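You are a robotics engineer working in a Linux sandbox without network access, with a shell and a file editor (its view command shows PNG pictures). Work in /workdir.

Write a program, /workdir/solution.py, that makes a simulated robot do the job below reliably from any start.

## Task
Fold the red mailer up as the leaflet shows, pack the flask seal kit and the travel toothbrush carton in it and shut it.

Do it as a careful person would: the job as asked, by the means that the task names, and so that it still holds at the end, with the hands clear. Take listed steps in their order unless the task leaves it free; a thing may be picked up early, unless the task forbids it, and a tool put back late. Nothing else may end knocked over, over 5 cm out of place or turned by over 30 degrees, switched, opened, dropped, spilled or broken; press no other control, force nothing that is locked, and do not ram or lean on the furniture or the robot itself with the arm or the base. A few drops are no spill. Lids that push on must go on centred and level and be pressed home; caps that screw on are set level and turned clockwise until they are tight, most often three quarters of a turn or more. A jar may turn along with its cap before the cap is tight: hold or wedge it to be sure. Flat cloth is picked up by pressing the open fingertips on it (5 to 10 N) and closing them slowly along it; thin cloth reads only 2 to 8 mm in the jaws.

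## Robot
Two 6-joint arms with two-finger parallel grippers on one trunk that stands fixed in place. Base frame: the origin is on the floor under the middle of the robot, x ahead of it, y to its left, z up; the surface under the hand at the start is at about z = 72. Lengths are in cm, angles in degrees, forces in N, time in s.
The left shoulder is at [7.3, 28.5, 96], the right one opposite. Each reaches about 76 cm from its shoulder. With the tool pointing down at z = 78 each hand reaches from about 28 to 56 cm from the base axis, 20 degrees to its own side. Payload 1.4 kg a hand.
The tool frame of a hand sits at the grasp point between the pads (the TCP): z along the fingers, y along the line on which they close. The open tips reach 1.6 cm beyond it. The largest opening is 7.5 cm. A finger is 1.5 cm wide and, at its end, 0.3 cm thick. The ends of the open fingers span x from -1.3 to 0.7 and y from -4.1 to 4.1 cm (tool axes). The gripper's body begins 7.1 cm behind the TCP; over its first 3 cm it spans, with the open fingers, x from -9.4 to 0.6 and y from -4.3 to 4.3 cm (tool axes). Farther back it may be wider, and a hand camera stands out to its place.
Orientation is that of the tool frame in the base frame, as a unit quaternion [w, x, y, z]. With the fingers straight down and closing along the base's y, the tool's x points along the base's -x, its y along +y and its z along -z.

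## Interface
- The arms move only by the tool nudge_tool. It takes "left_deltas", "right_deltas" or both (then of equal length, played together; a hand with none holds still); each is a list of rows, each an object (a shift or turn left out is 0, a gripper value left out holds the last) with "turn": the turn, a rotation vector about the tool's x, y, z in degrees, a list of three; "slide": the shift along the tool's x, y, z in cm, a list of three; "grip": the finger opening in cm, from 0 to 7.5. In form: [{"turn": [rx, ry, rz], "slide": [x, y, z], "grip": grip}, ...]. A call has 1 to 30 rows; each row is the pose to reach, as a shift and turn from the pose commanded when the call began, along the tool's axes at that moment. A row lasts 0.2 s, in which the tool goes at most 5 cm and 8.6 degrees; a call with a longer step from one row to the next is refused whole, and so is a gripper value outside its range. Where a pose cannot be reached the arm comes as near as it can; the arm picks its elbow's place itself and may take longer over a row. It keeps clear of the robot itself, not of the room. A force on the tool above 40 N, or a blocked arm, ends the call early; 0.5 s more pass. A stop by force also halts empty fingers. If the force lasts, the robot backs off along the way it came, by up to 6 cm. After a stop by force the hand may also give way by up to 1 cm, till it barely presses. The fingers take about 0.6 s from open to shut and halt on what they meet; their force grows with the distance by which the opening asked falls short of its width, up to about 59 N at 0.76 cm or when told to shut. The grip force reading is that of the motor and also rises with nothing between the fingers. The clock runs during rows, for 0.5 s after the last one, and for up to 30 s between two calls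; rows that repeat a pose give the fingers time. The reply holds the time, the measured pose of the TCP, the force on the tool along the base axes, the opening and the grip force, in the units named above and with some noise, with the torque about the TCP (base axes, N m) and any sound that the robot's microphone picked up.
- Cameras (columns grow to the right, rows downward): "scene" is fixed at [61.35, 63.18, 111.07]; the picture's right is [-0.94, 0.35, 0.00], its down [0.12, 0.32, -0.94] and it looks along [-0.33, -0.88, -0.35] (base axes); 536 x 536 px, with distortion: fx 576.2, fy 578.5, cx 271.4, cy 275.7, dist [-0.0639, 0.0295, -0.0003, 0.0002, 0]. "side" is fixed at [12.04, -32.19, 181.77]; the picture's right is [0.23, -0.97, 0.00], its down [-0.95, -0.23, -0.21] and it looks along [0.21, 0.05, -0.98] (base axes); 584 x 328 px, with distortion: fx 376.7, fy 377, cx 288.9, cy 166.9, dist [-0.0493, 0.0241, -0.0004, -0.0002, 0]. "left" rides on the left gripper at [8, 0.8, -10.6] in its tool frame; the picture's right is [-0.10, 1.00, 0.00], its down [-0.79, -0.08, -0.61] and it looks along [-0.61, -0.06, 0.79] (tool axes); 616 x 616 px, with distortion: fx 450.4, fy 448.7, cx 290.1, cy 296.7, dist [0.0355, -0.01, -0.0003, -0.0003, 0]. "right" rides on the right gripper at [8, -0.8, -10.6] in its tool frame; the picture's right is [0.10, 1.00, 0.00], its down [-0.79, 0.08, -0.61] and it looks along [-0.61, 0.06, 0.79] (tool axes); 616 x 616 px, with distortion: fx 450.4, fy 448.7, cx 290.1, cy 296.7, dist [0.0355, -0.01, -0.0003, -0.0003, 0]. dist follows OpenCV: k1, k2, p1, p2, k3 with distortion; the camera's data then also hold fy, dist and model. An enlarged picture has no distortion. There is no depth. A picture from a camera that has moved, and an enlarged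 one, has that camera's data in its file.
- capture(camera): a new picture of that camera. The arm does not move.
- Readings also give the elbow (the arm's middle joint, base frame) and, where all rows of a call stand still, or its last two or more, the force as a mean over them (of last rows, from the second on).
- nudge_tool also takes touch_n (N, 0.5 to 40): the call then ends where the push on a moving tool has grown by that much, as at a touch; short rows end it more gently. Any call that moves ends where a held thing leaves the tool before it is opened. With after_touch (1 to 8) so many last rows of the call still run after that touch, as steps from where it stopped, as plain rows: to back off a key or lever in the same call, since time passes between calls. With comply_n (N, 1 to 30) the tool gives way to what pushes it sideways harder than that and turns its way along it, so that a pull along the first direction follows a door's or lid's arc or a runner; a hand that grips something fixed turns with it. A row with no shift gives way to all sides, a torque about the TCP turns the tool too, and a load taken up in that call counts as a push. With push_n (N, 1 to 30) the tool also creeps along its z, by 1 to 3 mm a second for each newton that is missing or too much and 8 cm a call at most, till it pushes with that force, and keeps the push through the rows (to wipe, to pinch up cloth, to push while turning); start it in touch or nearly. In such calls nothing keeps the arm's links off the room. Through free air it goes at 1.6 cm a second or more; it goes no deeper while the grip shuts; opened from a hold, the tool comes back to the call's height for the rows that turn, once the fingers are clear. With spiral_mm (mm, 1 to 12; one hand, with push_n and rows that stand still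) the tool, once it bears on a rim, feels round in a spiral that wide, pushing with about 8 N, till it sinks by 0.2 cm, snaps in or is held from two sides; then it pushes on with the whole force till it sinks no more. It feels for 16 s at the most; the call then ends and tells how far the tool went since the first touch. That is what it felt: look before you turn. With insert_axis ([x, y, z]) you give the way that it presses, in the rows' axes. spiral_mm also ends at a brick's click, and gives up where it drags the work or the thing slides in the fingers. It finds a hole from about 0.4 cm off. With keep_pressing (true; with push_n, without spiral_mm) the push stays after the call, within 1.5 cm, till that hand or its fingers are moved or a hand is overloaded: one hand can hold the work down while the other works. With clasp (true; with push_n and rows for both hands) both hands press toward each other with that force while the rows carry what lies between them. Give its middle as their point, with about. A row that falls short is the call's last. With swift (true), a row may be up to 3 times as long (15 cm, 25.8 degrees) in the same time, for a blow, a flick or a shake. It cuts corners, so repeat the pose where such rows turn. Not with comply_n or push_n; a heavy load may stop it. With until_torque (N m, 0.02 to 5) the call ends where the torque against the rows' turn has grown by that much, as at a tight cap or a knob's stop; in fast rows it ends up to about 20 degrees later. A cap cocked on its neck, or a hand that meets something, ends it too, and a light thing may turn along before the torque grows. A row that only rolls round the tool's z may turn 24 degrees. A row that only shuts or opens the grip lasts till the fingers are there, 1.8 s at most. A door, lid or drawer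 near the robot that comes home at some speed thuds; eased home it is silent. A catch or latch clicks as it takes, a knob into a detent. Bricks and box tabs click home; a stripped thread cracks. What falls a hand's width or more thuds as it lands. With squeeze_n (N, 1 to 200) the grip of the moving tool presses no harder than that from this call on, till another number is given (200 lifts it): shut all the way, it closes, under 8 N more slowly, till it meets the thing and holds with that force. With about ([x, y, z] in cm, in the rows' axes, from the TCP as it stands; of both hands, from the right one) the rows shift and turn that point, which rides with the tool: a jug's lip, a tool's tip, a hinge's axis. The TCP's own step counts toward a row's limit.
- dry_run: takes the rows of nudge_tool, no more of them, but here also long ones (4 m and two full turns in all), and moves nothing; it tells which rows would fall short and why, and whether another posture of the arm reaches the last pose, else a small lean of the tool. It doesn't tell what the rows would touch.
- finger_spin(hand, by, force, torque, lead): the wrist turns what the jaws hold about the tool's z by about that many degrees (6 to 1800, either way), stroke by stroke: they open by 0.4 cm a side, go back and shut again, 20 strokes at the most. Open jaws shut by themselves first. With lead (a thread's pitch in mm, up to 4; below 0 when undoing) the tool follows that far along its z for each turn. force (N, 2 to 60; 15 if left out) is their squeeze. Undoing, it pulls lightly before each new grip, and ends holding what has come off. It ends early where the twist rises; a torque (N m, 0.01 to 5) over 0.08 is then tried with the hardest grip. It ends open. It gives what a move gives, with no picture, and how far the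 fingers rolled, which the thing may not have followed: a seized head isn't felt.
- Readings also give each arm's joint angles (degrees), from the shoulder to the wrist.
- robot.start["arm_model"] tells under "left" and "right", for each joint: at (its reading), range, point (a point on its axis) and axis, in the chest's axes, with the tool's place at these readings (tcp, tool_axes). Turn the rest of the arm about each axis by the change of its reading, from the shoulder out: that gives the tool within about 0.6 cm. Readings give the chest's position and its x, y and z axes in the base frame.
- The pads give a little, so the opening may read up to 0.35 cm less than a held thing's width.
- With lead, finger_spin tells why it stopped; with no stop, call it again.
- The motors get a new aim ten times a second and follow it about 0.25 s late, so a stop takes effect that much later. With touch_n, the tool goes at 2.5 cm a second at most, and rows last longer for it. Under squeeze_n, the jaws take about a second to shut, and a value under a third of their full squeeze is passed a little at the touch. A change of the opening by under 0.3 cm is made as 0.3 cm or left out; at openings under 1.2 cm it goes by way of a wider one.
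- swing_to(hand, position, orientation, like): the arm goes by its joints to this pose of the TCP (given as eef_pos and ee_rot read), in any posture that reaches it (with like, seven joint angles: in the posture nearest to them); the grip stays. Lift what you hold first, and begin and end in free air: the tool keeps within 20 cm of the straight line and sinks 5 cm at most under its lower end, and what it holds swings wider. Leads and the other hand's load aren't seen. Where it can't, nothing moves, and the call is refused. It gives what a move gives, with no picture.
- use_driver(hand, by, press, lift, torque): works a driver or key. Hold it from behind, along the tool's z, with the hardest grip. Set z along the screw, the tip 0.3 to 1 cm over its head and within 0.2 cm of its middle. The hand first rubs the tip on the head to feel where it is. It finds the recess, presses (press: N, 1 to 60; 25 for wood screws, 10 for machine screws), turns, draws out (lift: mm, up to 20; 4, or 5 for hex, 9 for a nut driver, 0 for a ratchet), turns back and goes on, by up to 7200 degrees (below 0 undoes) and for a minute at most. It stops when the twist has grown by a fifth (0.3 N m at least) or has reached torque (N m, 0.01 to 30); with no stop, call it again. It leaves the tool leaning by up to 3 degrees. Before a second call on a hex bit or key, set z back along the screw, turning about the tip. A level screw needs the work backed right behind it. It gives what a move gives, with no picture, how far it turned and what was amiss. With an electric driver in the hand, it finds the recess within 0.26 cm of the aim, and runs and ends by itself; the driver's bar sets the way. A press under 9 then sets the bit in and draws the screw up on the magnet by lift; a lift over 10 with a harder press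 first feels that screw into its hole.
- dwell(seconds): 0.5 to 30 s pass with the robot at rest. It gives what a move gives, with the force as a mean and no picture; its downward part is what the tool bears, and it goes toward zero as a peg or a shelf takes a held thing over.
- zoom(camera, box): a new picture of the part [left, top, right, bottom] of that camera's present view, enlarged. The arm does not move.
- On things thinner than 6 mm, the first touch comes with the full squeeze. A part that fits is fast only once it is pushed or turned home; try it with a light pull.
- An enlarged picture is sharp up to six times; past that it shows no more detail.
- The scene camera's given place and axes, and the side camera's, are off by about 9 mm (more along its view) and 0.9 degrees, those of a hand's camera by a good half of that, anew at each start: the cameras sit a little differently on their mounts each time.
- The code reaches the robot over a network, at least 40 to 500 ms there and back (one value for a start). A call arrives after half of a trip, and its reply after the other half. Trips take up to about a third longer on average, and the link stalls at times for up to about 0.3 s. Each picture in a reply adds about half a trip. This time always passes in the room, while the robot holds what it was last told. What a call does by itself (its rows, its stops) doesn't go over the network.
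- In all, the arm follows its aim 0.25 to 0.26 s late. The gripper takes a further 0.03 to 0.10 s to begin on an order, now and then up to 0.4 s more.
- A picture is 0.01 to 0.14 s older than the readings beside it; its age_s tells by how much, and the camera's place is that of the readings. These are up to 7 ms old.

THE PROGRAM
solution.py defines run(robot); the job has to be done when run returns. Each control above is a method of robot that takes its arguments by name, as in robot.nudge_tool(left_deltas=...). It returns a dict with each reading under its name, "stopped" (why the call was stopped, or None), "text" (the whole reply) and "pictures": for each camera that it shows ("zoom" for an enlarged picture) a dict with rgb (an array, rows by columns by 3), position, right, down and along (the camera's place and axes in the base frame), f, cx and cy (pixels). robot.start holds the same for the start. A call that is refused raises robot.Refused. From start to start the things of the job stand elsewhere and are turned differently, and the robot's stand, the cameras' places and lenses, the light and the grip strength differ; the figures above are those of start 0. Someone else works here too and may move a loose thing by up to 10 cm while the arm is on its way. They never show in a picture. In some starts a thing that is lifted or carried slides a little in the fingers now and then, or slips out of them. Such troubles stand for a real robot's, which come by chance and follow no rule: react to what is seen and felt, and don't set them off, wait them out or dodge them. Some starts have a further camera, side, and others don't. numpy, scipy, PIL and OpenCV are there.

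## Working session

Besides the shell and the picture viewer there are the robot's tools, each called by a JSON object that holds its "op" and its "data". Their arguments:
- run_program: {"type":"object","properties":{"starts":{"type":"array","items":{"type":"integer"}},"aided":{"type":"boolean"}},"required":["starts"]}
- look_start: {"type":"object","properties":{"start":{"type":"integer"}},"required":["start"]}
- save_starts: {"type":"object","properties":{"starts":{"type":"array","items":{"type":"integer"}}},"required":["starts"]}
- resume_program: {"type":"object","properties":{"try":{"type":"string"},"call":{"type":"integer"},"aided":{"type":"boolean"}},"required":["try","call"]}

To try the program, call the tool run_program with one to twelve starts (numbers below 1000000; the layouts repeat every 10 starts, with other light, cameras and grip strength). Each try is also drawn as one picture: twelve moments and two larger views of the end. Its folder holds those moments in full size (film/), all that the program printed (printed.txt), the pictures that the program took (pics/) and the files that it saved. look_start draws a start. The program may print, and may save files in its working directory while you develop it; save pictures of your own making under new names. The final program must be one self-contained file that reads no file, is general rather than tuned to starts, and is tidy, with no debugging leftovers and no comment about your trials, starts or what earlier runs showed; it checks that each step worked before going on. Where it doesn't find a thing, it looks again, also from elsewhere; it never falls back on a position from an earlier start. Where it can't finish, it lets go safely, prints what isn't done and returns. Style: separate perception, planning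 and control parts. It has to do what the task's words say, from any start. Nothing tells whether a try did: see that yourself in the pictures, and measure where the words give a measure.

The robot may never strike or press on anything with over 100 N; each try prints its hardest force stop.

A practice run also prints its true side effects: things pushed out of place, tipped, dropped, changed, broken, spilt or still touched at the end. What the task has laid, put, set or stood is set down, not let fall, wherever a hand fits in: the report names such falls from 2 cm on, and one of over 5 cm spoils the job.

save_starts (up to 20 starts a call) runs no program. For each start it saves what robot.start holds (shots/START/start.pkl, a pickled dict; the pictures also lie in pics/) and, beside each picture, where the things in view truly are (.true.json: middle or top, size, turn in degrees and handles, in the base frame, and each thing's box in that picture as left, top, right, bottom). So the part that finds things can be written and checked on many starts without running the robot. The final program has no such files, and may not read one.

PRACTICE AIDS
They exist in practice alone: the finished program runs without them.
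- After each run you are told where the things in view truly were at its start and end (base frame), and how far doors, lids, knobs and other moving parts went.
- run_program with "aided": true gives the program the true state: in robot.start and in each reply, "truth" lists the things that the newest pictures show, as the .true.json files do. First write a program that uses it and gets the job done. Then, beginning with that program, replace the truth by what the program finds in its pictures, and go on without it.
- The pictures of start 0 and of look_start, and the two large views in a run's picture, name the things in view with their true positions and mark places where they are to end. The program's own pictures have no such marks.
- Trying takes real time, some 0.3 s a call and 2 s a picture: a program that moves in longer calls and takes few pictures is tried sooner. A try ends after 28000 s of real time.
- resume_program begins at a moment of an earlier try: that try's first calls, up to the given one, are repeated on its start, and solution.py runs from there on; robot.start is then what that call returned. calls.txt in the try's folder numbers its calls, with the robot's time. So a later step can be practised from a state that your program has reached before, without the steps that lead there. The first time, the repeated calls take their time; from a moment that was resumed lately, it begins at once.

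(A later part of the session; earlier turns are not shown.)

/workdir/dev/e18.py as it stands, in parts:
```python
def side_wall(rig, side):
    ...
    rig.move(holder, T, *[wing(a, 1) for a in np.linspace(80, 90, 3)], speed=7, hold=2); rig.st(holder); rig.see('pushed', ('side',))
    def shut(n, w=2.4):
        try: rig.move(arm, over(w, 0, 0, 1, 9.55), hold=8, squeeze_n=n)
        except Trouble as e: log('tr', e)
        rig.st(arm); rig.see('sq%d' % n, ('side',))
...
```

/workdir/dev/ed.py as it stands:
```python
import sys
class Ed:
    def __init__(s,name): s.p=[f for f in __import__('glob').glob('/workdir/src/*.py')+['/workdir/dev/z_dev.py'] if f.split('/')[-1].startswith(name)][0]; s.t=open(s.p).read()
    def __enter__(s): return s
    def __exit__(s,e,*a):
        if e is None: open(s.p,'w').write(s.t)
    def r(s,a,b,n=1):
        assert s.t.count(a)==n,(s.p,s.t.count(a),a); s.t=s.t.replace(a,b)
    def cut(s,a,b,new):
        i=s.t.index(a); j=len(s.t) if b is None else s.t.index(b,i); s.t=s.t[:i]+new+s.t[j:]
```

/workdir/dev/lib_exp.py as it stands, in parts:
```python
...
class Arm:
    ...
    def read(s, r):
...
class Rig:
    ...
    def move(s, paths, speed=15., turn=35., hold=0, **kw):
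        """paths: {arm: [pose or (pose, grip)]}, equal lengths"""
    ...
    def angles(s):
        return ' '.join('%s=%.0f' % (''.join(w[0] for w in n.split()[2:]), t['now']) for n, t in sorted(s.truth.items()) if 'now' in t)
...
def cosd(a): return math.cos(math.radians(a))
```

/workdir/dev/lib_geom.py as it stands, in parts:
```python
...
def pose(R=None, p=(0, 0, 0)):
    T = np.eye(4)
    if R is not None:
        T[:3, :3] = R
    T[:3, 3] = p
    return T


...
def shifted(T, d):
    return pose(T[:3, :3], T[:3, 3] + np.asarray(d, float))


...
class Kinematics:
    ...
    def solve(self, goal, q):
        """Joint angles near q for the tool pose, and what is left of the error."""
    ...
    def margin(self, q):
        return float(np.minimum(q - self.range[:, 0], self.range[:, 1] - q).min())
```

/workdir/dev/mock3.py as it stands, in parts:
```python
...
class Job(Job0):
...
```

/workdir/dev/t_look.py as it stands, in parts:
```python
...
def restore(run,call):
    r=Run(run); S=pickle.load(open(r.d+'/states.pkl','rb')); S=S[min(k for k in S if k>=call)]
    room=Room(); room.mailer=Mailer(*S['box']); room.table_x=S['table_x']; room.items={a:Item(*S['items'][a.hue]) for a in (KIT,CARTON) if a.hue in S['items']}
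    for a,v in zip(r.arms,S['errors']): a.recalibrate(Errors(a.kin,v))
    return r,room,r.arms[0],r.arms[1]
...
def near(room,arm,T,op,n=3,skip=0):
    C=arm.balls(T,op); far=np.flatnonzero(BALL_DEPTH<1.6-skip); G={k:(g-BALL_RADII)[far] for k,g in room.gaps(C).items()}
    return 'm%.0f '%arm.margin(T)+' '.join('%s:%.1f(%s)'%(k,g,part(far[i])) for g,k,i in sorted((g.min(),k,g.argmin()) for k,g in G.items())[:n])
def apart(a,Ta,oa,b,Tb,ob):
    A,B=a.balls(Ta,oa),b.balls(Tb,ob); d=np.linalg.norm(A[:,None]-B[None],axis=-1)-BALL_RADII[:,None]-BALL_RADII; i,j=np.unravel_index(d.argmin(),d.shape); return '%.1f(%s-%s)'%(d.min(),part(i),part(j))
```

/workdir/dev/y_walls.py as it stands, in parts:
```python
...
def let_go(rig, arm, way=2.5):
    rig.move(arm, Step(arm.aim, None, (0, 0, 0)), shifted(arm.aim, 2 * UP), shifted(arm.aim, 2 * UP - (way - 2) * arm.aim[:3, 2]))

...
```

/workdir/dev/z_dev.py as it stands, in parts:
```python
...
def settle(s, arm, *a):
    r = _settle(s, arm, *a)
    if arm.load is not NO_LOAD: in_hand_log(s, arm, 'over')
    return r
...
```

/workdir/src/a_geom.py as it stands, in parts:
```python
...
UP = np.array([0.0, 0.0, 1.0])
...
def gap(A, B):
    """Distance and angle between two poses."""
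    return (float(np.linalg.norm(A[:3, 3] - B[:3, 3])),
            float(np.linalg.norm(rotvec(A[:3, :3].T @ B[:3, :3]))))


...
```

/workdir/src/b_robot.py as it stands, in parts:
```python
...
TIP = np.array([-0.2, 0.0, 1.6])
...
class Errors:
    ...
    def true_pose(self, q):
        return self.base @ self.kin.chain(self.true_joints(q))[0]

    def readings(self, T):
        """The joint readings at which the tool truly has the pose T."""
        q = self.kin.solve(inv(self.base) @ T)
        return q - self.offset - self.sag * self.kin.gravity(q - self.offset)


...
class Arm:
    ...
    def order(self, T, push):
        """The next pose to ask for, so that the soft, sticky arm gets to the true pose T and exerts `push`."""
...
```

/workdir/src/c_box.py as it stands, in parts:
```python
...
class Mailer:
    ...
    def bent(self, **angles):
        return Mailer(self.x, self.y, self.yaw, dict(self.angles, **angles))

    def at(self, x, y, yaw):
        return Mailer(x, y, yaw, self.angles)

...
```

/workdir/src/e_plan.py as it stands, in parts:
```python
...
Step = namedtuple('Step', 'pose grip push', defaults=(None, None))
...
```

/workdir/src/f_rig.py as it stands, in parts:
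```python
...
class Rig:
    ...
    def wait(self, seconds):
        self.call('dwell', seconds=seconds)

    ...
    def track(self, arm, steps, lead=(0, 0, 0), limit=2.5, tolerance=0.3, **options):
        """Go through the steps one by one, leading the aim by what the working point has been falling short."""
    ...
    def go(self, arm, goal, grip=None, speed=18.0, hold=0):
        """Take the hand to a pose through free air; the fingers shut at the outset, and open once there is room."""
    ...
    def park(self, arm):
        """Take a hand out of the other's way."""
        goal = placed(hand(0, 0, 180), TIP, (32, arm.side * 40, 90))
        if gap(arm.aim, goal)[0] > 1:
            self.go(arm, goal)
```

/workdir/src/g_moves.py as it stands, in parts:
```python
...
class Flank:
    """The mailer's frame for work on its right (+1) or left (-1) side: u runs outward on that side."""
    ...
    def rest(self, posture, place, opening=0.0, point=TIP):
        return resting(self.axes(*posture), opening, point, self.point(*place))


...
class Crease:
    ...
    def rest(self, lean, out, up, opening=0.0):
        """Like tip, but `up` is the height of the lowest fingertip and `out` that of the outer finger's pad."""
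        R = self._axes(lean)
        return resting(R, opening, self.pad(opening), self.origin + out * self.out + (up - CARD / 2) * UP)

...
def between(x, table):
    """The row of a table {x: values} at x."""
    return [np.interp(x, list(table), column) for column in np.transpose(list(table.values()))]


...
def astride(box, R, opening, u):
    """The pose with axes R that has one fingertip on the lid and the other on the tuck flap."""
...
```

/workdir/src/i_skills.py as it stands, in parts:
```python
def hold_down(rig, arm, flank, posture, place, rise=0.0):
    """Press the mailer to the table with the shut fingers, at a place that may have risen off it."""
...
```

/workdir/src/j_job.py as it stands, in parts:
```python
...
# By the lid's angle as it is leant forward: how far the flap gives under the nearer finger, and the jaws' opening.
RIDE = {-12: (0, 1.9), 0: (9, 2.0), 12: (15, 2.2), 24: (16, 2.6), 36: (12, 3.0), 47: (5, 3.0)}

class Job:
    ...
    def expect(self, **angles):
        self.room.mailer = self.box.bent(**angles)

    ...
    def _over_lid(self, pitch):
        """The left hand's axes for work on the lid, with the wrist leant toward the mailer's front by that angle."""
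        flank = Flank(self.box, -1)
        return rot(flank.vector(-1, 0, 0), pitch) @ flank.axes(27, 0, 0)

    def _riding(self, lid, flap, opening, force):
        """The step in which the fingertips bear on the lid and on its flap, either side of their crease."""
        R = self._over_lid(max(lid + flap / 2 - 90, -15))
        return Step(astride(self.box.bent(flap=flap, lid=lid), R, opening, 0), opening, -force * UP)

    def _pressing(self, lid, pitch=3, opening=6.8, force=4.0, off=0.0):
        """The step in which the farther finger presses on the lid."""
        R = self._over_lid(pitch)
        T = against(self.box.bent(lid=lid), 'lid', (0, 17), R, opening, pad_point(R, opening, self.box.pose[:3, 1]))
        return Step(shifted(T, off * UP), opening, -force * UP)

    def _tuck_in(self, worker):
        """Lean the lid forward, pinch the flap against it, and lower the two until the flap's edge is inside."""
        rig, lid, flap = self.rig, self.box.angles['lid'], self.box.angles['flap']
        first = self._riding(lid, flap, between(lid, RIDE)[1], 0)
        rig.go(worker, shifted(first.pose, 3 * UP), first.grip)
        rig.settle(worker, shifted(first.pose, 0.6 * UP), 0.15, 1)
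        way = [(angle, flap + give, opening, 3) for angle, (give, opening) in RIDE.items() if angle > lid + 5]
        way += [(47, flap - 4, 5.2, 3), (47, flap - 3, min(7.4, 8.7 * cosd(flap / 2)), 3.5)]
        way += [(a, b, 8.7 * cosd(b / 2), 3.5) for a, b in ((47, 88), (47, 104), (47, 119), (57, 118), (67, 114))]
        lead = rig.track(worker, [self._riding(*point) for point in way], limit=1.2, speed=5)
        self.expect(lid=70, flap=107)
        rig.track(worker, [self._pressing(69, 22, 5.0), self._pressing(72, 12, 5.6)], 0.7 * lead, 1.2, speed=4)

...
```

```bash
cd /workdir; cat > /tmp/s2.py <<'EOF'
exec(open('/workdir/dev/t_look.py').read())
r,room,L,R=restore('85.22',638)
job=Job.__new__(Job); job.room=room
base=room.mailer
box=base.at(40.5,-1,-62); room.mailer=box; flap=62
w=[(44,70,3.0),(44, flap - 4, 5.2), (44, flap - 3, 7.4)]+[(a, b, 8.7 * cosd(b / 2)) for a, b in ((44, 88), (44, 104), (44, 122), (57, 120), (67, 114))]
W=[(job._riding(*p,0).pose,p[2]) for p in w]+[(job._pressing(69,22,5.0).pose,5.0),(job._pressing(78).pose,6.8),(job._pressing(90).pose,6.8)]
fl=Flank(box,1)
for post in ((20,0,-90),(20,-6,-90),(24,-6,-90),(20,-6,-110),(20,-6,-70),(20,-12,-90),(20,-6,90)):
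    T=fl.rest(post,(9.45,1.2,6.55)); room.mailer=box.bent(lid=46,wingR=89)
    R.point=TIP; R.wanted=R.errors.readings(T); O=R.errors.true_pose(R.kin.solve(R.order(T,-22*UP)))
    print(post,near(room,R,T,0.0,4,1.2),'| order m%.0f'%R.margin(O),np.round(gap(T,O),1),'|',' '.join(apart(L,Tl,o,R,T,0.0) for Tl,o in W[::3]),'|',' '.join(apart(L,Tl,o,R,O,0.0) for Tl,o in W[::3]))
EOF
python3 /tmp/s2.py; cat dev/mock3.py | head -80
```

```text
(20, 0, -90) m20 wingR:0.5(f1) lid:0.6(f4) topR:0.9(f1) outerR:1.0(f1) | order m25 [7.3 7.3] | 5.4(f7-palm) 4.6(f7-palm) 4.9(arm10-arm4) 3.8(f7-palm) | 6.4(f7-arm6) 6.8(arm10-arm6) 3.9(arm10-arm4) 5.1(arm10-arm5)
(20, -6, -90) m32 wingR:0.5(f1) lid:0.6(f4) topR:0.9(f1) outerR:1.0(f1) | order m35 [7.5 9.4] | 5.2(f7-palm) 4.4(f7-palm) 4.9(f7-palm) 3.7(f7-palm) | 7.0(f7-arm7) 7.1(arm10-arm6) 4.7(arm10-arm4) 5.4(arm10-arm6)
(24, -6, -90) m31 wingR:0.6(f1) lid:0.8(f2) topR:0.9(f1) outerR:1.0(f1) | order m34 [7.7 9.7] | 5.8(f7-palm) 5.1(f7-palm) 5.5(f7-palm) 4.4(f7-palm) | 7.8(f7-arm6) 8.0(arm10-arm6) 5.3(arm10-arm4) 6.4(arm10-arm6)
(20, -6, -110) m32 wingR:0.4(f1) lid:0.7(f4) topR:0.9(f1) outerR:1.0(f1) | order m35 [ 7.8 10.1] | 5.7(f7-palm) 5.0(f7-palm) 5.3(f7-cam) 4.1(f7-palm) | 8.0(f7-arm6) 8.2(arm10-arm6) 5.5(arm10-arm4) 6.5(arm10-arm6)
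(20, -6, -70) m33 wingR:0.1(f2) lid:0.1(f2) topR:1.0(f1) outerR:1.0(f1) | order m35 [7.4 9.2] | 3.6(f7-palm) 2.8(f7-palm) 4.4(f7-palm) 3.0(f7-palm) | 6.0(f7-arm8) 6.0(arm10-arm7) 3.9(arm10-arm5) 4.3(arm10-arm6)
(20, -12, -90) m44 wingR:0.5(f1) lid:0.5(f5) topR:0.9(f1) outerR:1.0(f1) | order m44 [ 8.1 11.7] | 5.0(f7-palm) 4.4(f7-palm) 4.4(f7-palm) 3.8(f7-palm) | 7.1(f7-arm7) 7.6(arm10-arm7) 5.1(arm10-arm5) 5.9(arm10-arm6)
(20, -6, 90) m-54 wingR:0.3(f5) lid:0.5(f5) topR:0.8(f1) outerR:0.9(f1) | order m1 [11.  52.4] | 6.0(f7-palm) 4.9(f7-palm) 3.6(f7-palm) 3.7(f7-palm) | 0.8(f1-cam) 1.7(f3-cam) -0.6(f4-cam) -0.5(f5-cam)
# kinematic dry run with perfect eyes: python3 dev/mock3.py seed...
import sys,glob,pickle,time,traceback,collections,os
os.environ['OMP_NUM_THREADS']=os.environ['OPENBLAS_NUM_THREADS']='1'
exec(compile(''.join(open(f).read() for f in sorted(glob.glob('/workdir/src/[a-j]_*.py'))),'solution.py','exec'))
LAY=[((34.9,-13.3,-64),(46.3,14.6,47),(29.6,-39,44)),((44.7,-8.7,-168),(47.6,17.2,-114),(41.7,-53.1,-21)),((45.7,-7.1,-82),(49.7,29.4,-55),(35.4,-37.1,-119)),((45.6,-2,-33),(36.4,27.3,81),(45,-31.4,48)),((45.6,6.1,-102),(56.2,40.2,0),(52.6,-21.5,20)),((37.6,-3.2,-121),(39,17.9,44),(36.4,-32.4,-157)),((44.7,-3.1,180),(55.3,23.2,89),(39.6,-40.7,108)),((45.8,-12.2,-125),(41.7,11.8,-44),(46.1,-41.4,-32)),((35.9,4.6,-110),(39,37,34),(41.1,-35.6,34)),((48.8,11.6,-146),(43,41.6,-86),(32.1,-31.7,136))]
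def caller(): return next((f.name for f in traceback.extract_stack()[::-1] if f.name in vars(Job)),'survey')+('/go' if 'go' in [f.name for f in traceback.extract_stack()] else '')
class Robot:
    class Refused(Exception): pass
    def __init__(s,n): s.start=pickle.load(open(f'/workdir/shots/{n}/start.pkl','rb'))
    def __getattr__(s,k): return lambda **kw: dict(text='',stopped=None)
Rig0,Job0=Rig,Job
class Rig(Rig0):
    width=0
    def picture(s,c): return None
    def _send(s,rows,options):
        Rig0._send(s,rows,options); sq=options.get('squeeze_n')
        if sq: s.width={12:W.get('width'),20:0.95,200:0}.get(sq,0.27); s.clicks+=sq==20
        C={a:a.balls(a.pose,a.opening) for a in s.arms}; who=caller()
        for a,steps in rows.items():
            T=np.array([t.pose for t in steps]); a.pose=a.aim; a.q=a.errors.readings(a.aim)
            if any(t.grip is not None for t in steps): a.opening=max(a.grip,s.width if sq else 0)
            if a.margin(T).min()<0: print('  q',who,np.round(a.errors.readings(T)[a.margin(T).argmin()]),np.round(a.errors.offset))
            C[a]=a.balls(T,a.opening); G=s.room.gaps(C[a])
            for k,v in (('margin',a.margin(T).min()),('table',(G['table']-BALL_RADII)[:,BALL_DEPTH<0].min()),('zone',min((G[k]-BALL_RADII).min() for k in KEEP_OUT))): S[k,who]=min(S.get((k,who),99),v)
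        S['arms',who]=min(S.get(('arms',who),99),arms_gap(*C.values()).min())
W={}; S={}
def track_mailer(e,pictures,doubts):
    k=0.25 if 'blank' not in W else 1
    b=e.at(e.x+rng.normal(0,.3),e.y+rng.normal(0,.35),e.yaw+rng.normal(0,.8)).bent(**{n:e.angles[n]+rng.normal(0,1.5) for n in doubts if n!='base'})
    return b,Verdict(0,1,True)
def search_mailer(*a): return Mailer(*W['lay'][0]),1
def lies_as_seen(*a): return True
def tinted_area(*a): return 9
def outline_of(*a): return None
def cands(article,pictures):
    W['width']=article.size[1]; it=job.room.items.get(article)
    if it is None: x,y,yaw=W['lay'][1+(article is CARTON)]; it=Item(shifted(on_table(x+rng.normal(0,1),y+rng.normal(0,1),yaw),.9*UP),np.array(article.size))
    return [(1,it)]
Lookout._candidates=staticmethod(cands)
def cal(s,p):
    for a in s.rig.arms: a.recalibrate(Errors(a.kin,0.8*rng.normal(size=24)*Errors.SPREAD+np.r_[np.zeros(15),0.4,0.2,np.zeros(7)]))
    return True
Lookout._calibrate=cal
class Job(Job0):
    def until(s,done,action,tries=3,**d):
        def f(i):
            try: action(i)
            except Trouble as e: print(seed,'TROUBLE',getattr(action,'func',action).__name__,e,[x.name for x in traceback.extract_tb(sys.exc_info()[2])][-4:-1],flush=True); raise
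        Job0.until(s,done,f,tries,**d)
Job.__dict__
def caller(): 
    st=[f.name for f in traceback.extract_stack()]
    return next((n for n in st[::-1] if n in vars(Job0)),'survey')+('/go' if 'go' in st else '')
for seed in map(int,sys.argv[1:]):
    rng=np.random.default_rng(seed); W['lay']=LAY[seed%10]; t0=time.time(); job=Job(Robot(seed%20))
    for name,step in job.steps():
        try: step()
        except Trouble as e: print(seed,'FAILED',name,e,[x.name for x in traceback.extract_tb(sys.exc_info()[2])][-5:-1]); break
    print(seed,'%.0fs'%(time.time()-t0),end='; ',flush=True)
print()
for kind,lim in (('margin',4),('table',0.6),('zone',0.5),('arms',2)): print(kind,' '.join('%s:%.1f'%(w,v) for (k,w),v in sorted(S.items(),key=lambda i:i[1]) if k==kind and v<lim))
```

```bash
cd /workdir; python3 - <<'EOF'
exec(open('dev/ed.py').read())
with Ed('j_') as e:
    e.r("36: (12, 3.0), 47: (5, 3.0)}","35: (12, 3.0), 44: (6, 3.0)}")
    e.cut("    def _riding(", "    def _pressing(", '''    def _riding(self, lid, flap, opening, force, shove=0.0):
        """The step in which the fingertips bear on the lid and on its flap, either side of their crease."""
        R = self._over_lid(max(lid + flap / 2 - 90, -15))
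        return Step(astride(self.box.bent(flap=flap, lid=lid), R, opening, 0), opening,
                    self.box.pose[:3, :3] @ (0, shove, -force))

''')
    e.cut("    def _tuck_in(", "    def shut(", '''    def _lean_lid(self, worker):
        """Ride the lid forward on its crease with the flap, until the wings have entered."""
        rig, lid, flap = self.rig, self.box.angles['lid'], self.box.angles['flap']
        first = self._riding(lid, flap, between(lid, RIDE)[1], 0)
        rig.go(worker, shifted(first.pose, 3 * UP), first.grip)
        rig.settle(worker, shifted(first.pose, 0.6 * UP), 0.15, 1)
        way = [(angle, flap + give, opening, 3) for angle, (give, opening) in RIDE.items() if angle > lid + 5]
        self.expect(lid=max(lid, 44))
        return rig.track(worker, [self._riding(*point) for point in way], limit=1.2, speed=5)

    def _tuck_in(self, worker, lead):
        """Pinch the flap against the lid, and lower the two until the flap's edge is inside."""
        rig, lid, flap = self.rig, self.box.angles['lid'], self.box.angles['flap']
        way = [(lid, flap, 5.2, 3), (lid, flap + 2, min(7.4, 8.7 * cosd(flap / 2 + 1)), 3)]
        way += [(a, b, 8.7 * cosd(b / 2), 3, shove)
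                for a, b, shove in ((44, 88, 1.5), (44, 105, 2.5), (44, 122, 2.5), (56, 120, 2), (66, 115, 1.5))]
        lead = rig.track(worker, [self._riding(*point) for point in way], lead, 1.2, speed=5)
        self.expect(lid=70, flap=107)
        rig.track(worker, [self._pressing(69, 22, 5.0), self._pressing(72, 12, 5.6)], 0.7 * lead, 1.2, speed=4)

    def _close(self, attempt):
        rig, worker, holder = self.rig, self.rig.left, self.rig.right
        rig.park(holder)
        worker.point = TIP
        if self.box.angles['lid'] < 60:
            lead = self._lean_lid(worker)
            hold_down(rig, holder, Flank(self.box, 1), (24, -6, -100), (9.55, 1.2, 6.55))
            self._tuck_in(worker, lead)
            let_go(rig, holder, 6)
        else:
            rig.go(worker, self._pressing(self.box.angles['lid'], off=2).pose, 6.8)
        rig.move(worker, self._pressing(max(78, self.box.angles['lid'])), self._pressing(90, force=6),
                 self._pressing(90, force=12 + 4 * attempt), speed=4, hold=2)
        rig.wait(5)
        rig.move(worker, self._pressing(90, force=0), self._pressing(90, force=0, off=11))
        self.expect(lid=50, flap=58)
        rig.park(holder)
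        rig.park(worker)
        self.expect(lid=91, flap=88, wingL=89, wingR=89)

''')
EOF
python3 dev/mock3.py 1 2 2>&1 | tail; dev/mk "$(cat dev/cl.txt); RESUME=CL; LAST=9; VERBOSE=('_close',); SPY='scene'; ACTIONS=1"
```

```text
1 37s; 2 37s; 
margin _lean_lid/go:2.1 _bend_flap:2.2 until/go:3.4
table _carry:-0.7 _lift_side:0.4
zone _fold_ear/go:-1.0 _fold_ear:-0.9
arms _press_home:0.6 _press_home/go:1.2
```

{"op": "resume_program", "data": {"try": "085_start22", "call": 638, "aided": true}}

```text
start 22: the program ran to its end; ended at 2010 s after 87 calls; force stops 0; side effects: none; picture: runs/088_start22/film.png
truly, at the start (base frame, cm): red mailer middle [45.7, -7.1, 72.1], turned -82.0 degrees; flask seal kit middle [49.7, 29.4, 72.9], turned -55.0 degrees; red mailer inside top [46.1, -7.1, 72.3], turned -82.0 degrees; travel toothbrush carton middle [35.4, -37.1, 72.9], turned -119.0 degrees; red mailer left front ear middle [36.1, 3.5, 72.1], turned to -0.0 degrees (shut 90.0, open 0.0); red mailer left wall top middle [43.6, 9.2, 72.1], turned to -0.0 degrees (shut 90.0, open 0.0); red mailer left outer wall middle [44.0, 5.8, 72.1], turned to -0.0 degrees (shut 90.0, open 0.0); red mailer left inner wall middle [43.1, 12.6, 72.1], turned to -0.0 degrees (shut 90.0, open 0.0); red mailer right front ear middle [39.2, -19.8, 72.1], turned to -0.0 degrees (shut 90.0, open 0.0); red mailer front wall middle [37.5, -8.2, 72.1], turned to 0.0 degrees (shut 90.0, open 0.0); red mailer left back ear middle [52.3, 5.6, 72.1], turned to 0.0 degrees (shut 90.0, open 0.0); red mailer right outer wall middle [47.4, -20.0, 72.1], turned to -0.0 degrees (shut 90.0, open 0.0); red mailer right wall top middle [47.9, -23.5, 72.1], turned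 to -0.0 degrees (shut 90.0, open 0.0); red mailer right inner wall middle [48.3, -26.8, 72.1], turned to -0.0 degrees (shut 90.0, open 0.0); red mailer back wall middle [54.0, -6.0, 72.1], turned to -0.0 degrees (shut 90.0, open 0.0); red mailer right back ear middle [55.3, -17.7, 72.1], turned to 0.0 degrees (shut 90.0, open 0.0)
truly, at the end (base frame, cm): red mailer middle [39.6, -1.0, 72.1], turned -61.0 degrees; flask seal kit middle [39.6, -1.1, 73.2], turned 28.0 degrees; red mailer inside top [39.9, -0.8, 72.3], turned -61.0 degrees; travel toothbrush carton middle [39.0, -1.7, 75.0], turned -62.0 degrees; red mailer left wall top middle [34.9, 7.3, 78.5], turned to 85.1 degrees (shut 90.0, open 0.0); red mailer right wall top middle [44.2, -9.3, 78.5], turned to 87.1 degrees (shut 90.0, open 0.0); red mailer left outer wall middle [34.8, 7.6, 75.3], turned to 89.6 degrees (shut 90.0, open 0.0); red mailer left inner wall middle [35.1, 6.9, 75.4], turned to 94.2 degrees (shut 90.0, open 0.0); red mailer right outer wall middle [44.4, -9.6, 75.3], turned to 89.6 degrees (shut 90.0, open 0.0); red mailer right inner wall middle [44.0, -9.0, 75.4], turned to 92.3 degrees (shut 90.0, open 0.0); red mailer right lid wing middle [44.0, -8.6, 75.9], turned to 89.1 degrees (shut 90.0, open 0.0); red mailer front wall middle [35.0, -3.6, 75.3], turned to 89.2 degrees (shut 90.0, open 0.0); red mailer tuck flap middle [35.3, -3.4, 75.2], turned to 88.2 degrees (shut 90.0, open 0.0); red mailer lid middle [39.6, -1.0, 78.2], turned to 91.4 degrees (shut 90.0, open 0.0); red mailer back wall middle [44.0, 1.4, 75.3], turned to 91.2 degrees (shut 90.0, open 0.0)
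truly, parts that move: red mailer left front ear turns from 90 (shut) to 0 (open) degrees: -0 at the start, -0 to -0 on the way, -0 at the end; red mailer left wall top turns from 90 (shut) to 0 (open) degrees: -0 at the start, -0 to 85.2 on the way, 85.1 at the end; red mailer left outer wall turns from 90 (shut) to 0 (open) degrees: -0 at the start, -0 to 89.6 on the way, 89.6 at the end; red mailer left inner wall turns from 90 (shut) to 0 (open) degrees: -0 at the start, -0 to 94.2 on the way, 94.2 at the end; red mailer right front ear turns from 90 (shut) to 0 (open) degrees: -0 at the start, -0 to 90 on the way, 89.4 at the end; red mailer front wall turns from 90 (shut) to 0 (open) degrees: 0 at the start, 0 to 89.5 on the way, 89.2 at the end; red mailer left back ear turns from 90 (shut) to 0 (open) degrees: 0 at the start, 0 to 0 on the way, 0 at the end; red mailer right outer wall turns from 90 (shut) to 0 (open) degrees: -0 at the start, -0 to 90.4 on the way, 89.6 at the end
```

```bash
cd /workdir; cat runs/088_start22/verbose.txt | cut -c1-170 | tail -62
```

```text
          true (0.2 0.0 -1)    g(-0.1 -0.0 1.2 -89) p(0.1 -0.9 3.0 1)
      657 l at [0.6, 0.1, 16.4] aim [0.3, 1.0, 13.9] F [-1, -1, 11] o 2.58
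          true (0.4 0.1 -1)  flap=68 lid=22 oR=90  g(-0.1 -0.0 1.2 -90) p(0.2 -0.8 3.0 1)
      659 l at [0.6, -0.0, 16.3] aim [-0.1, 1.0, 13.8] F [1, 0, 11] o 2.58
          true (0.4 0.1 -1)    g(-0.1 -0.0 1.2 -90) p(0.2 -0.8 3.0 1)
      661 l at [0.6, -0.0, 16.3] aim [-0.3, 1.0, 13.9] F [5, 1, 10] o 2.58
          true (0.4 0.1 -1)  lid=23  g(-0.1 -0.0 1.2 -90) p(0.2 -0.8 3.0 1)
      663 l at [0.2, -1.0, 14.2] aim [-0.3, -0.3, 12.7] F [-2, -1, 4] o 3.0
          true (0.2 -0.2 0)  flap=76 lid=33  g(0.0 0.0 1.2 89) p(0.2 -0.8 3.0 -1)
      665 l at [0.2, -1.0, 13.8] aim [-0.4, -0.3, 12.7] F [-2, -3, 5] o 3.0
          true (0.2 -0.2 0)  flap=84  g(0.0 0.0 1.2 89) p(0.2 -0.8 3.0 -1)
      667 l at [0.2, -1.9, 12.7] aim [-0.5, -1.2, 11.9] F [-3, -4, 5] o 3.0
          true (0.2 -0.2 0)  flap=79 feR=89 lid=44  g(0.0 0.0 1.2 89) p(0.2 -0.8 3.0 -1)
      670 r at [9.4, 1.0, 7.0] aim [9.5, 1.2, 7.2] F [-1, -7, 0] o 0.0
      671 r at [9.7, 1.5, 7.4] aim [9.6, 1.4, 7.4] F [-3, -8, 2] o 0.0
      672 r at [9.4, 1.1, 7.1] aim [9.5, 1.2, 7.3] F [1, 5, -1] o 0.0
      673 r at [9.6, 0.7, 6.3] aim [9.5, 1.2, 6.7] F [1, 1, 21] o 0.0
          true (0.2 -0.2 0)  wR=89  g(0.1 -0.0 1.2 89) p(0.3 -0.9 3.0 -1)
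      675 l at [-0.1, -1.8, 11.8] aim [-0.6, -1.3, 11.5] F [-2, -2, 4] o 5.22
          true (0.2 -0.2 0)    g(0.1 -0.0 1.2 89) p(0.3 -0.9 3.0 -1)
      677 l at [-0.1, -1.8, 11.9] aim [-0.5, -1.4, 11.9] F [0, -2, 1] o 5.22
          true (0.2 -0.2 0)    g(0.1 -0.0 1.2 89) p(0.3 -0.9 3.0 -1)
      679 l at [-0.2, -1.8, 12.0] aim [-0.4, -1.5, 12.2] F [-1, 0, 1] o 5.22
          true (0.2 -0.2 0)    g(0.1 -0.0 1.2 89) p(0.3 -0.9 3.0 -1)
      681 l at [-0.4, -1.9, 11.4] aim [-0.3, -1.7, 11.6] F [0, 0, 1] o 7.32
          true (0.2 -0.2 0)  lid=40  g(0.1 -0.0 1.2 89) p(0.3 -0.9 3.0 -1)
      683 l at [-0.3, -2.0, 11.4] aim [-0.0, -1.9, 11.7] F [-3, -1, 1] o 7.32
          true (0.2 -0.2 0)    g(0.1 -0.0 1.2 89) p(0.3 -0.9 3.0 -1)
      685 l at [-0.3, -2.0, 11.4] aim [0.2, -2.0, 11.9] F [-3, 0, 3] o 7.32
          true (0.2 -0.2 0)    g(0.1 -0.0 1.2 89) p(0.3 -0.9 3.0 -1)
      687 l at [-0.3, -1.7, 10.7] aim [0.4, -1.7, 11.3] F [1, 0, 3] o 6.24
          true (0.2 -0.2 0)  flap=92 lid=48  g(0.1 -0.0 1.2 89) p(0.3 -0.9 3.0 -1)
      689 l at [-0.3, -1.7, 10.8] aim [0.6, -1.7, 11.4] F [-3, -2, 1] o 6.21
          true (0.2 -0.2 0)    g(0.1 -0.0 1.2 89) p(0.3 -0.9 3.0 -1)
      691 l at [-0.3, -1.6, 10.3] aim [0.8, -1.2, 11.0] F [1, -3, 3] o 5.34
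          true (0.2 -0.2 0)  flap=106 lid=50  g(0.1 -0.0 1.2 89) p(0.3 -0.9 3.0 -1)
      693 l at [-0.2, -1.4, 10.2] aim [0.9, -1.0, 11.1] F [-3, -4, 3] o 5.34
          true (0.2 -0.2 0)  flap=109 tR=86  g(0.1 -0.0 1.2 89) p(0.3 -0.9 3.0 -1)
      695 l at [-0.2, -1.4, 10.2] aim [0.9, -1.0, 11.2] F [-2, -3, 4] o 5.34
          true (0.2 -0.2 0)  iR=93  g(0.1 -0.0 1.2 89) p(0.3 -0.9 3.0 -1)
      697 l at [-0.1, -1.0, 10.3] aim [0.9, -0.5, 11.0] F [0, -2, 3] o 4.32
          true (0.2 -0.2 0)  flap=123 lid=46  g(0.1 -0.0 1.2 89) p(0.3 -0.9 3.0 -1)
      699 l at [0.0, -1.2, 9.1] aim [0.9, -1.0, 9.6] F [-3, -3, 5] o 4.32
          true (0.2 -0.2 0)  flap=128 lid=54  g(0.1 -0.0 1.2 89) p(0.3 -0.9 3.0 -1)
      701 l at [0.1, -1.4, 8.1] aim [0.9, -1.7, 8.3] F [-1, -1, 5] o 4.53
          true (0.2 -0.2 0)  lid=59  g(0.1 -0.0 1.2 89) p(0.3 -0.9 3.0 -1)
      703 l at [0.1, -1.5, 8.0] aim [0.8, -2.1, 8.1] F [-2, 0, 4] o 4.56
          true (0.2 -0.2 0)    g(0.1 -0.0 1.2 89) p(0.3 -0.9 3.0 -1)
      705 l at [0.2, -1.7, 8.0] aim [0.8, -2.4, 7.9] F [0, 1, 4] o 4.56
          true (0.2 -0.2 0)    g(0.1 -0.0 1.2 89) p(0.3 -0.9 3.0 -1)
      707 l at [0.2, -2.1, 7.8] aim [0.5, -2.7, 7.8] F [-1, -1, 3] o 5.01
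          true (0.2 -0.2 0)  flap=117 lid=65  g(0.1 -0.0 1.2 89) p(0.3 -0.9 3.0 -1)
      709 l at [0.2, -2.5, 8.0] aim [0.3, -3.2, 7.8] F [-1, -1, 2] o 5.73
          true (0.2 -0.2 0)  flap=105 lid=68  g(0.1 -0.0 1.2 89) p(0.3 -0.9 3.0 -1)
      711 r at [11.9, 0.3, 14.1] aim [11.9, 0.6, 14.2] F [-4, -9, -3] o 0.0
          true (0.2 -0.2 0)    g(0.1 -0.0 1.2 89) p(0.3 -0.9 3.0 -1)
      713 l at [-0.0, -3.1, 6.3] aim [-0.0, -3.7, 6.7] F [1, 0, 12] o 6.84
          true (0.2 -0.1 0)  flap=88 lid=92  g(0.0 0.0 1.2 89) p(0.3 -0.9 3.0 -1)
      716 l at [-0.1, -3.6, 17.7] aim [-0.0, -3.7, 17.7] F [-4, -2, -4] o 6.84
          true (0.2 -0.1 0)    g(0.1 -0.0 1.2 89) p(0.3 -0.9 3.0 -1)
#723  box 40.5 -1.0 -61 err(0.0 -0.0 1)  lid=88/91 flap=88/88  g(0.1 -0.0 1.2 89) p(0.3 -0.9 3.0 -1)
DONE call 725 t 2010.3
```

```bash
cd /workdir; dev/mk "$(cat dev/cl.txt); RESUME=CL+[('087_start26',653,7)]; LAST=9; VERBOSE=('_close',); SPY='scene'; ACTIONS=2; Job.bring_to=lambda s,x:None"; tail -2 runs/087_start26/calls.txt
```

```text
652 1637.0 s nudge_tool
653 1637.1 s capture
```

{"op": "resume_program", "data": {"try": "085_start26", "call": 591, "aided": true}}

```text
start 26: the program ran to its end; ended at 1683 s after 80 calls; force stops 0; side effects: none; picture: runs/089_start26/film.png
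truly, at the start (base frame, cm): red mailer middle [44.7, -3.1, 72.1], turned 180.0 degrees; flask seal kit middle [55.3, 23.2, 72.9], turned 89.0 degrees; red mailer inside top [44.7, -3.5, 72.3], turned 180.0 degrees; travel toothbrush carton middle [39.6, -40.7, 72.9], turned 108.0 degrees; red mailer right lid wing middle [33.7, -19.5, 72.1], turned to 0.0 degrees (shut 90.0, open 0.0); red mailer right back ear middle [33.0, -11.2, 72.1], turned to 0.0 degrees (shut 90.0, open 0.0); red mailer lid middle [44.7, -19.5, 72.1], turned to -0.0 degrees (shut 90.0, open 0.0); red mailer back wall middle [44.7, -11.4, 72.1], turned to -0.0 degrees (shut 90.0, open 0.0); red mailer tuck flap middle [44.7, -27.3, 72.1], turned to -0.0 degrees (shut 90.0, open 0.0); red mailer right outer wall middle [31.7, -3.1, 72.1], turned to -0.0 degrees (shut 90.0, open 0.0); red mailer right wall top middle [28.2, -3.1, 72.1], turned to -0.0 degrees (shut 90.0, open 0.0); red mailer right inner wall middle [24.8, -3.1, 72.1], turned to -0.0 degrees (shut 90.0, open 0.0); red mailer left lid wing middle [55.7, -19.5, 72.1], turned to 0.0 degrees (shut 90.0, open 0.0); red mailer left back ear middle [56.5, -11.3, 72.1], turned to 0.0 degrees (shut 90.0, open 0.0); red mailer right front ear middle [33.0, 5.1, 72.1], turned to -0.0 degrees (shut 90.0, open 0.0); red mailer front wall middle [44.7, 5.2, 72.1], turned to 0.0 degrees (shut 90.0, open 0.0)
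truly, at the end (base frame, cm): red mailer middle [41.3, -1.1, 72.1], turned -63.0 degrees; flask seal kit middle [41.5, -1.1, 73.2], turned -154.0 degrees; red mailer inside top [41.7, -0.9, 72.3], turned -63.0 degrees; travel toothbrush carton middle [40.6, -1.5, 75.0], turned -63.0 degrees; red mailer left wall top middle [37.0, 7.4, 78.5], turned to 85.2 degrees (shut 90.0, open 0.0); red mailer right wall top middle [45.6, -9.6, 78.5], turned to 84.7 degrees (shut 90.0, open 0.0); red mailer left outer wall middle [36.8, 7.7, 75.3], turned to 89.6 degrees (shut 90.0, open 0.0); red mailer right outer wall middle [45.8, -9.9, 75.3], turned to 89.6 degrees (shut 90.0, open 0.0); red mailer left lid wing middle [37.5, 6.7, 75.9], turned to 89.1 degrees (shut 90.0, open 0.0); red mailer right inner wall middle [45.5, -9.3, 75.4], turned to 94.6 degrees (shut 90.0, open 0.0); red mailer right lid wing middle [45.4, -8.8, 75.9], turned to 89.1 degrees (shut 90.0, open 0.0); red mailer front wall middle [36.7, -3.5, 75.3], turned to 89.2 degrees (shut 90.0, open 0.0); red mailer tuck flap middle [37.0, -3.3, 75.2], turned to 88.1 degrees (shut 90.0, open 0.0); leaflet middle [72.7, -43.6, 85.3], turned -93.0 degrees; red mailer lid middle [41.3, -1.1, 78.2], turned to 91.4 degrees (shut 90.0, open 0.0); red mailer back wall middle [45.8, 1.2, 75.3], turned to 91.2 degrees (shut 90.0, open 0.0)
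truly, parts that move: red mailer right lid wing turns from 90 (shut) to 0 (open) degrees: 0 at the start, 0 to 89.1 on the way, 89.1 at the end; red mailer right back ear turns from 90 (shut) to 0 (open) degrees: 0 at the start, 0 to 89.9 on the way, 89.5 at the end; red mailer lid turns from 90 (shut) to 0 (open) degrees: -0 at the start, -8.8 to 91.5 on the way, 91.4 at the end; red mailer back wall turns from 90 (shut) to 0 (open) degrees: -0 at the start, -0 to 91.2 on the way, 91.2 at the end; red mailer tuck flap turns from 90 (shut) to 0 (open) degrees: -0 at the start, -0 to 129.8 on the way, 88.1 at the end; red mailer right outer wall turns from 90 (shut) to 0 (open) degrees: -0 at the start, -0 to 90.4 on the way, 89.6 at the end; red mailer right wall top turns from 90 (shut) to 0 (open) degrees: -0 at the start, -0 to 84.8 on the way, 84.7 at the end; red mailer right inner wall turns from 90 (shut) to 0 (open) degrees: -0 at the start, -0 to 94.6 on the way, 94.6 at the end
```

{"op": "resume_program", "data": {"try": "087_start26", "call": 653, "aided": true}}

```text
start 26: the program ran to its end; ended at 1810 s after 143 calls; force stops 0; side effects: none; picture: runs/090_start26/film.png
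truly, at the start (base frame, cm): red mailer middle [44.7, -3.1, 72.1], turned 180.0 degrees; flask seal kit middle [55.3, 23.2, 72.9], turned 89.0 degrees; red mailer inside top [44.7, -3.5, 72.3], turned 180.0 degrees; travel toothbrush carton middle [39.6, -40.7, 72.9], turned 108.0 degrees; red mailer right lid wing middle [33.7, -19.5, 72.1], turned to 0.0 degrees (shut 90.0, open 0.0); red mailer right back ear middle [33.0, -11.2, 72.1], turned to 0.0 degrees (shut 90.0, open 0.0); red mailer lid middle [44.7, -19.5, 72.1], turned to -0.0 degrees (shut 90.0, open 0.0); red mailer back wall middle [44.7, -11.4, 72.1], turned to -0.0 degrees (shut 90.0, open 0.0); red mailer tuck flap middle [44.7, -27.3, 72.1], turned to -0.0 degrees (shut 90.0, open 0.0); red mailer right outer wall middle [31.7, -3.1, 72.1], turned to -0.0 degrees (shut 90.0, open 0.0); red mailer right wall top middle [28.2, -3.1, 72.1], turned to -0.0 degrees (shut 90.0, open 0.0); red mailer right inner wall middle [24.8, -3.1, 72.1], turned to -0.0 degrees (shut 90.0, open 0.0); red mailer left lid wing middle [55.7, -19.5, 72.1], turned to 0.0 degrees (shut 90.0, open 0.0); red mailer left back ear middle [56.5, -11.3, 72.1], turned to 0.0 degrees (shut 90.0, open 0.0); red mailer right front ear middle [33.0, 5.1, 72.1], turned to -0.0 degrees (shut 90.0, open 0.0); red mailer front wall middle [44.7, 5.2, 72.1], turned to 0.0 degrees (shut 90.0, open 0.0)
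truly, at the end (base frame, cm): red mailer middle [44.3, 3.0, 72.1], turned -83.0 degrees; flask seal kit middle [43.9, 2.9, 73.2], turned -172.0 degrees; red mailer inside top [44.7, 3.1, 72.3], turned -83.0 degrees; travel toothbrush carton middle [43.0, 2.9, 75.0], turned -80.0 degrees; red mailer right wall top middle [45.4, -6.4, 78.5], turned to 84.7 degrees (shut 90.0, open 0.0); red mailer right lid wing middle [44.9, -5.7, 79.4], turned to 88.3 degrees (shut 90.0, open 0.0); red mailer left wall top middle [43.1, 12.5, 78.5], turned to 85.1 degrees (shut 90.0, open 0.0); red mailer left lid wing middle [42.8, 11.7, 79.4], turned to 88.3 degrees (shut 90.0, open 0.0); red mailer right outer wall middle [45.4, -6.7, 75.3], turned to 89.6 degrees (shut 90.0, open 0.0); red mailer left outer wall middle [43.1, 12.8, 75.3], turned to 89.6 degrees (shut 90.0, open 0.0); red mailer right inner wall middle [45.3, -6.0, 75.4], turned to 94.6 degrees (shut 90.0, open 0.0); red mailer left inner wall middle [43.2, 12.1, 75.4], turned to 94.2 degrees (shut 90.0, open 0.0); red mailer left front ear middle [40.3, 12.2, 75.1], turned to 89.5 degrees (shut 90.0, open 0.0); red mailer tuck flap middle [38.5, 2.4, 83.2], turned to 54.7 degrees (shut 90.0, open 0.0); red mailer lid middle [45.2, 3.2, 81.3], turned to 53.9 degrees (shut 90.0, open 0.0); red mailer back wall middle [49.3, 3.6, 75.3], turned to 91.2 degrees (shut 90.0, open 0.0)
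truly, parts that move: red mailer right lid wing turns from 90 (shut) to 0 (open) degrees: 0 at the start, 0 to 89.1 on the way, 88.3 at the end; red mailer right back ear turns from 90 (shut) to 0 (open) degrees: 0 at the start, 0 to 90 on the way, 89.5 at the end; red mailer lid turns from 90 (shut) to 0 (open) degrees: -0 at the start, -8.8 to 86.5 on the way, 53.9 at the end; red mailer back wall turns from 90 (shut) to 0 (open) degrees: -0 at the start, -0 to 91.2 on the way, 91.2 at the end; red mailer tuck flap turns from 90 (shut) to 0 (open) degrees: -0 at the start, -0 to 101.7 on the way, 54.7 at the end; red mailer right outer wall turns from 90 (shut) to 0 (open) degrees: -0 at the start, -0 to 90.4 on the way, 89.6 at the end; red mailer right wall top turns from 90 (shut) to 0 (open) degrees: -0 at the start, -0 to 84.8 on the way, 84.7 at the end; red mailer right inner wall turns from 90 (shut) to 0 (open) degrees: -0 at the start, -0 to 94.6 on the way, 94.6 at the end
```

```bash
cd /workdir; for r in 089 090; do cat runs/${r}_start26/verbose.txt | sed 's/  g(.*//' | cut -c1-150 | tail -52; echo; done
```

```text
          true (0.1 -0.1 -0)  
      613 l at [-0.1, -1.9, 12.7] aim [0.0, -1.1, 12.6] F [-1, -3, 3] o 2.86
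          true (0.1 -0.1 -0)  
      616 r at [9.3, 1.1, 7.2] aim [9.6, 1.2, 7.2] F [1, -3, 0] o 0.0
      617 r at [9.7, 1.3, 7.3] aim [9.8, 1.3, 7.3] F [-1, -3, 0] o 0.0
      618 r at [9.7, 1.3, 7.3] aim [9.7, 1.2, 7.2] F [3, 14, -2] o 0.0
      619 r at [9.7, 0.9, 6.2] aim [9.7, 1.2, 6.6] F [0, 0, 22] o 0.0
          true (0.1 -0.1 -0)  
      621 l at [-0.1, -1.6, 12.1] aim [0.0, -1.2, 12.2] F [-3, -2, 2] o 5.16
          true (0.1 -0.1 -0)  flap=79 lid=42
      623 l at [-0.1, -1.8, 12.1] aim [0.1, -1.4, 12.4] F [-2, -1, 2] o 5.16
          true (0.1 -0.1 -0)  
      625 l at [-0.1, -1.9, 11.6] aim [0.2, -1.6, 11.8] F [2, 1, 2] o 7.37
          true (0.1 -0.1 -0)  lid=39
      627 l at [-0.2, -1.6, 10.7] aim [0.2, -1.4, 11.1] F [2, 0, 3] o 6.29
          true (0.1 -0.1 -0)  flap=94 lid=46
      629 l at [-0.2, -1.4, 10.4] aim [0.4, -1.0, 10.8] F [7, 0, 3] o 5.29
          true (0.1 -0.1 -0)  flap=108 lid=48
      631 l at [-0.2, -1.3, 10.3] aim [0.5, -0.9, 10.9] F [-8, -6, 3] o 5.29
          true (0.1 -0.1 -0)  
      633 l at [-0.2, -1.2, 10.3] aim [0.7, -0.8, 11.1] F [-2, -5, 2] o 5.29
          true (0.1 -0.1 -0)  flap=110
      635 l at [-0.1, -0.9, 10.3] aim [0.8, -0.2, 11.0] F [2, -1, 3] o 4.21
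          true (0.1 -0.1 -0)  flap=123 lid=47
      637 l at [0.0, -1.2, 9.1] aim [0.8, -0.9, 9.7] F [-1, -2, 4] o 4.21
          true (0.1 -0.1 -0)  flap=128 lid=53
      639 l at [0.2, -1.3, 8.2] aim [0.8, -1.5, 8.4] F [4, 0, 3] o 4.54
          true (0.1 -0.1 -0)  lid=58
      641 l at [0.2, -1.6, 8.0] aim [0.7, -1.9, 8.1] F [-6, 0, 4] o 4.56
          true (0.1 -0.1 -0)  
      643 l at [0.3, -1.6, 8.0] aim [0.5, -2.2, 8.0] F [1, 0, 5] o 4.56
          true (0.1 -0.1 -0)  
      645 l at [0.3, -1.9, 8.2] aim [0.2, -2.5, 7.8] F [0, 0, 3] o 5.02
          true (0.1 -0.1 -0)  flap=121
      647 l at [0.3, -2.1, 8.0] aim [0.0, -2.6, 7.5] F [1, 1, 4] o 5.02
          true (0.1 -0.1 -0)  lid=62
      649 l at [0.3, -2.1, 8.0] aim [-0.2, -2.6, 7.4] F [3, 1, 4] o 5.02
          true (0.1 -0.1 -0)  flap=119
      651 l at [0.3, -2.5, 8.1] aim [-0.4, -3.2, 7.4] F [-4, 1, 5] o 5.48
          true (0.1 -0.1 -0)  flap=108 lid=65
      653 l at [0.3, -2.6, 8.0] aim [-0.5, -3.3, 7.2] F [1, 1, 4] o 5.48
          true (0.1 -0.1 -0)  
      655 l at [0.3, -2.6, 8.0] aim [-0.7, -3.3, 7.2] F [2, 1, 4] o 5.48
          true (0.1 -0.1 -0)  lid=67
      657 r at [12.0, 0.7, 14.3] aim [12.1, 0.6, 14.1] F [4, 11, 0] o 0.0
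          true (0.1 -0.1 -0)  
      659 l at [0.0, -3.5, 6.2] aim [0.0, -3.7, 6.7] F [1, 0, 12] o 6.78
          true (-0.0 -0.1 -0)  flap=88 lid=92
      662 l at [-0.2, -3.6, 17.7] aim [0.0, -3.7, 17.7] F [3, 0, 0] o 6.78
          true (-0.0 -0.1 -0)  
#669  box 40.7 -1.0 -63 err(0.0 -0.0 0)  lid=88/91 flap=88/88
DONE call 671 t 1683.1

          true (0.0 0.0 -0)  lid=60
      742 l at [-0.1, -3.1, 10.9] aim [0.4, -2.6, 12.0] F [-2, -2, 0] o 5.21
          true (0.0 0.0 -0)  lid=57
      744 l at [-0.0, -3.0, 10.3] aim [0.5, -2.6, 11.5] F [2, 1, 1] o 7.4
          true (0.0 0.0 -0)  flap=56
      746 l at [-0.2, -1.9, 10.7] aim [0.5, -1.6, 11.6] F [4, 4, 0] o 6.32
          true (0.0 0.0 -0)  flap=66 lid=60
      748 l at [-0.4, -2.2, 10.1] aim [0.7, -1.3, 11.1] F [2, 0, 0] o 5.32
          true (0.0 0.1 -0)  flap=70 lid=67
      750 l at [-0.4, -2.1, 9.9] aim [0.7, -1.1, 11.0] F [-1, -5, 2] o 5.32
          true (0.0 0.1 -0)  flap=74
      752 l at [-0.4, -2.1, 9.7] aim [0.7, -1.0, 10.9] F [-3, -6, 2] o 5.32
          true (0.0 0.1 -0)  lid=69
      754 l at [-0.4, -2.3, 9.2] aim [0.7, -0.5, 10.7] F [1, -2, 1] o 4.27
          true (-0.0 0.5 -2)  back=89 flap=76 lid=74
      756 l at [-0.5, -2.3, 9.2] aim [0.6, -0.3, 10.7] F [1, -2, 2] o 4.27
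          true (-0.0 0.5 -2)  
      758 l at [-0.5, -2.2, 9.2] aim [0.5, -0.3, 10.7] F [1, -3, 1] o 4.27
          true (-0.0 0.5 -2)  
      760 l at [-0.4, -2.7, 8.2] aim [0.4, -0.9, 9.4] F [2, -1, 4] o 4.27
          true (-0.0 0.5 -3)  lid=81
      762 l at [-0.5, -2.7, 8.1] aim [0.4, -0.9, 9.3] F [0, -4, 5] o 4.27
          true (-0.0 0.5 -3)  flap=75
      764 l at [-0.5, -2.7, 8.1] aim [0.5, -0.9, 9.3] F [0, -4, 5] o 4.24
          true (-0.0 0.5 -3)  
      766 l at [-0.2, -3.3, 6.8] aim [0.5, -1.3, 8.1] F [0, -4, 6] o 4.67
          true (-0.0 0.5 -3)  back=91 flap=81
      768 l at [-0.2, -3.3, 6.8] aim [0.3, -1.3, 8.1] F [-1, -5, 6] o 4.67
          true (-0.0 0.5 -3)  
      770 l at [-0.2, -3.3, 6.8] aim [0.3, -1.3, 8.1] F [0, -5, 4] o 4.67
          true (-0.0 0.5 -3)  
      772 l at [-0.3, -3.2, 6.9] aim [0.2, -1.9, 8.0] F [0, -2, 2] o 4.97
          true (-0.0 0.5 -3)  flap=70
      774 l at [-0.3, -3.2, 7.0] aim [0.3, -1.7, 8.3] F [-1, -2, 2] o 4.97
          true (-0.0 0.5 -3)  
      776 l at [-0.3, -3.2, 7.0] aim [0.3, -1.7, 8.3] F [-1, -2, 3] o 4.97
          true (-0.0 0.5 -3)  
      778 l at [-0.2, -3.2, 7.4] aim [0.4, -2.2, 8.4] F [-2, -3, 0] o 5.59
          true (-0.0 0.5 -3)  flap=65
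      780 l at [-0.1, -3.3, 7.4] aim [0.4, -2.3, 8.5] F [-1, 0, 1] o 5.59
          true (-0.0 0.5 -3)  
      782 l at [-0.1, -3.3, 7.4] aim [0.4, -2.3, 8.5] F [-2, -1, 2] o 5.59
          true (-0.0 0.5 -3)  
      784 r at [12.0, 0.6, 14.0] aim [12.1, 0.7, 14.1] F [0, -1, -3] o 0.0
          true (-0.0 0.5 -3)  
      786 l at [-0.2, -3.8, 6.5] aim [-0.0, -4.0, 6.4] F [-1, -2, 18] o 6.78
          true (0.0 0.7 -3)  flap=48 lid=86
      789 l at [-0.1, -4.0, 17.4] aim [-0.0, -4.0, 17.4] F [-1, -1, -2] o 6.78
          true (0.1 0.5 -2)  flap=55 lid=54
#796  box 43.6 3.1 -83 err(-0.0 -0.0 -0)  lid=52/54 flap=55/55
== _close [] 2 call 796 t 1810.0
DONE call 796 t 1810.0
```

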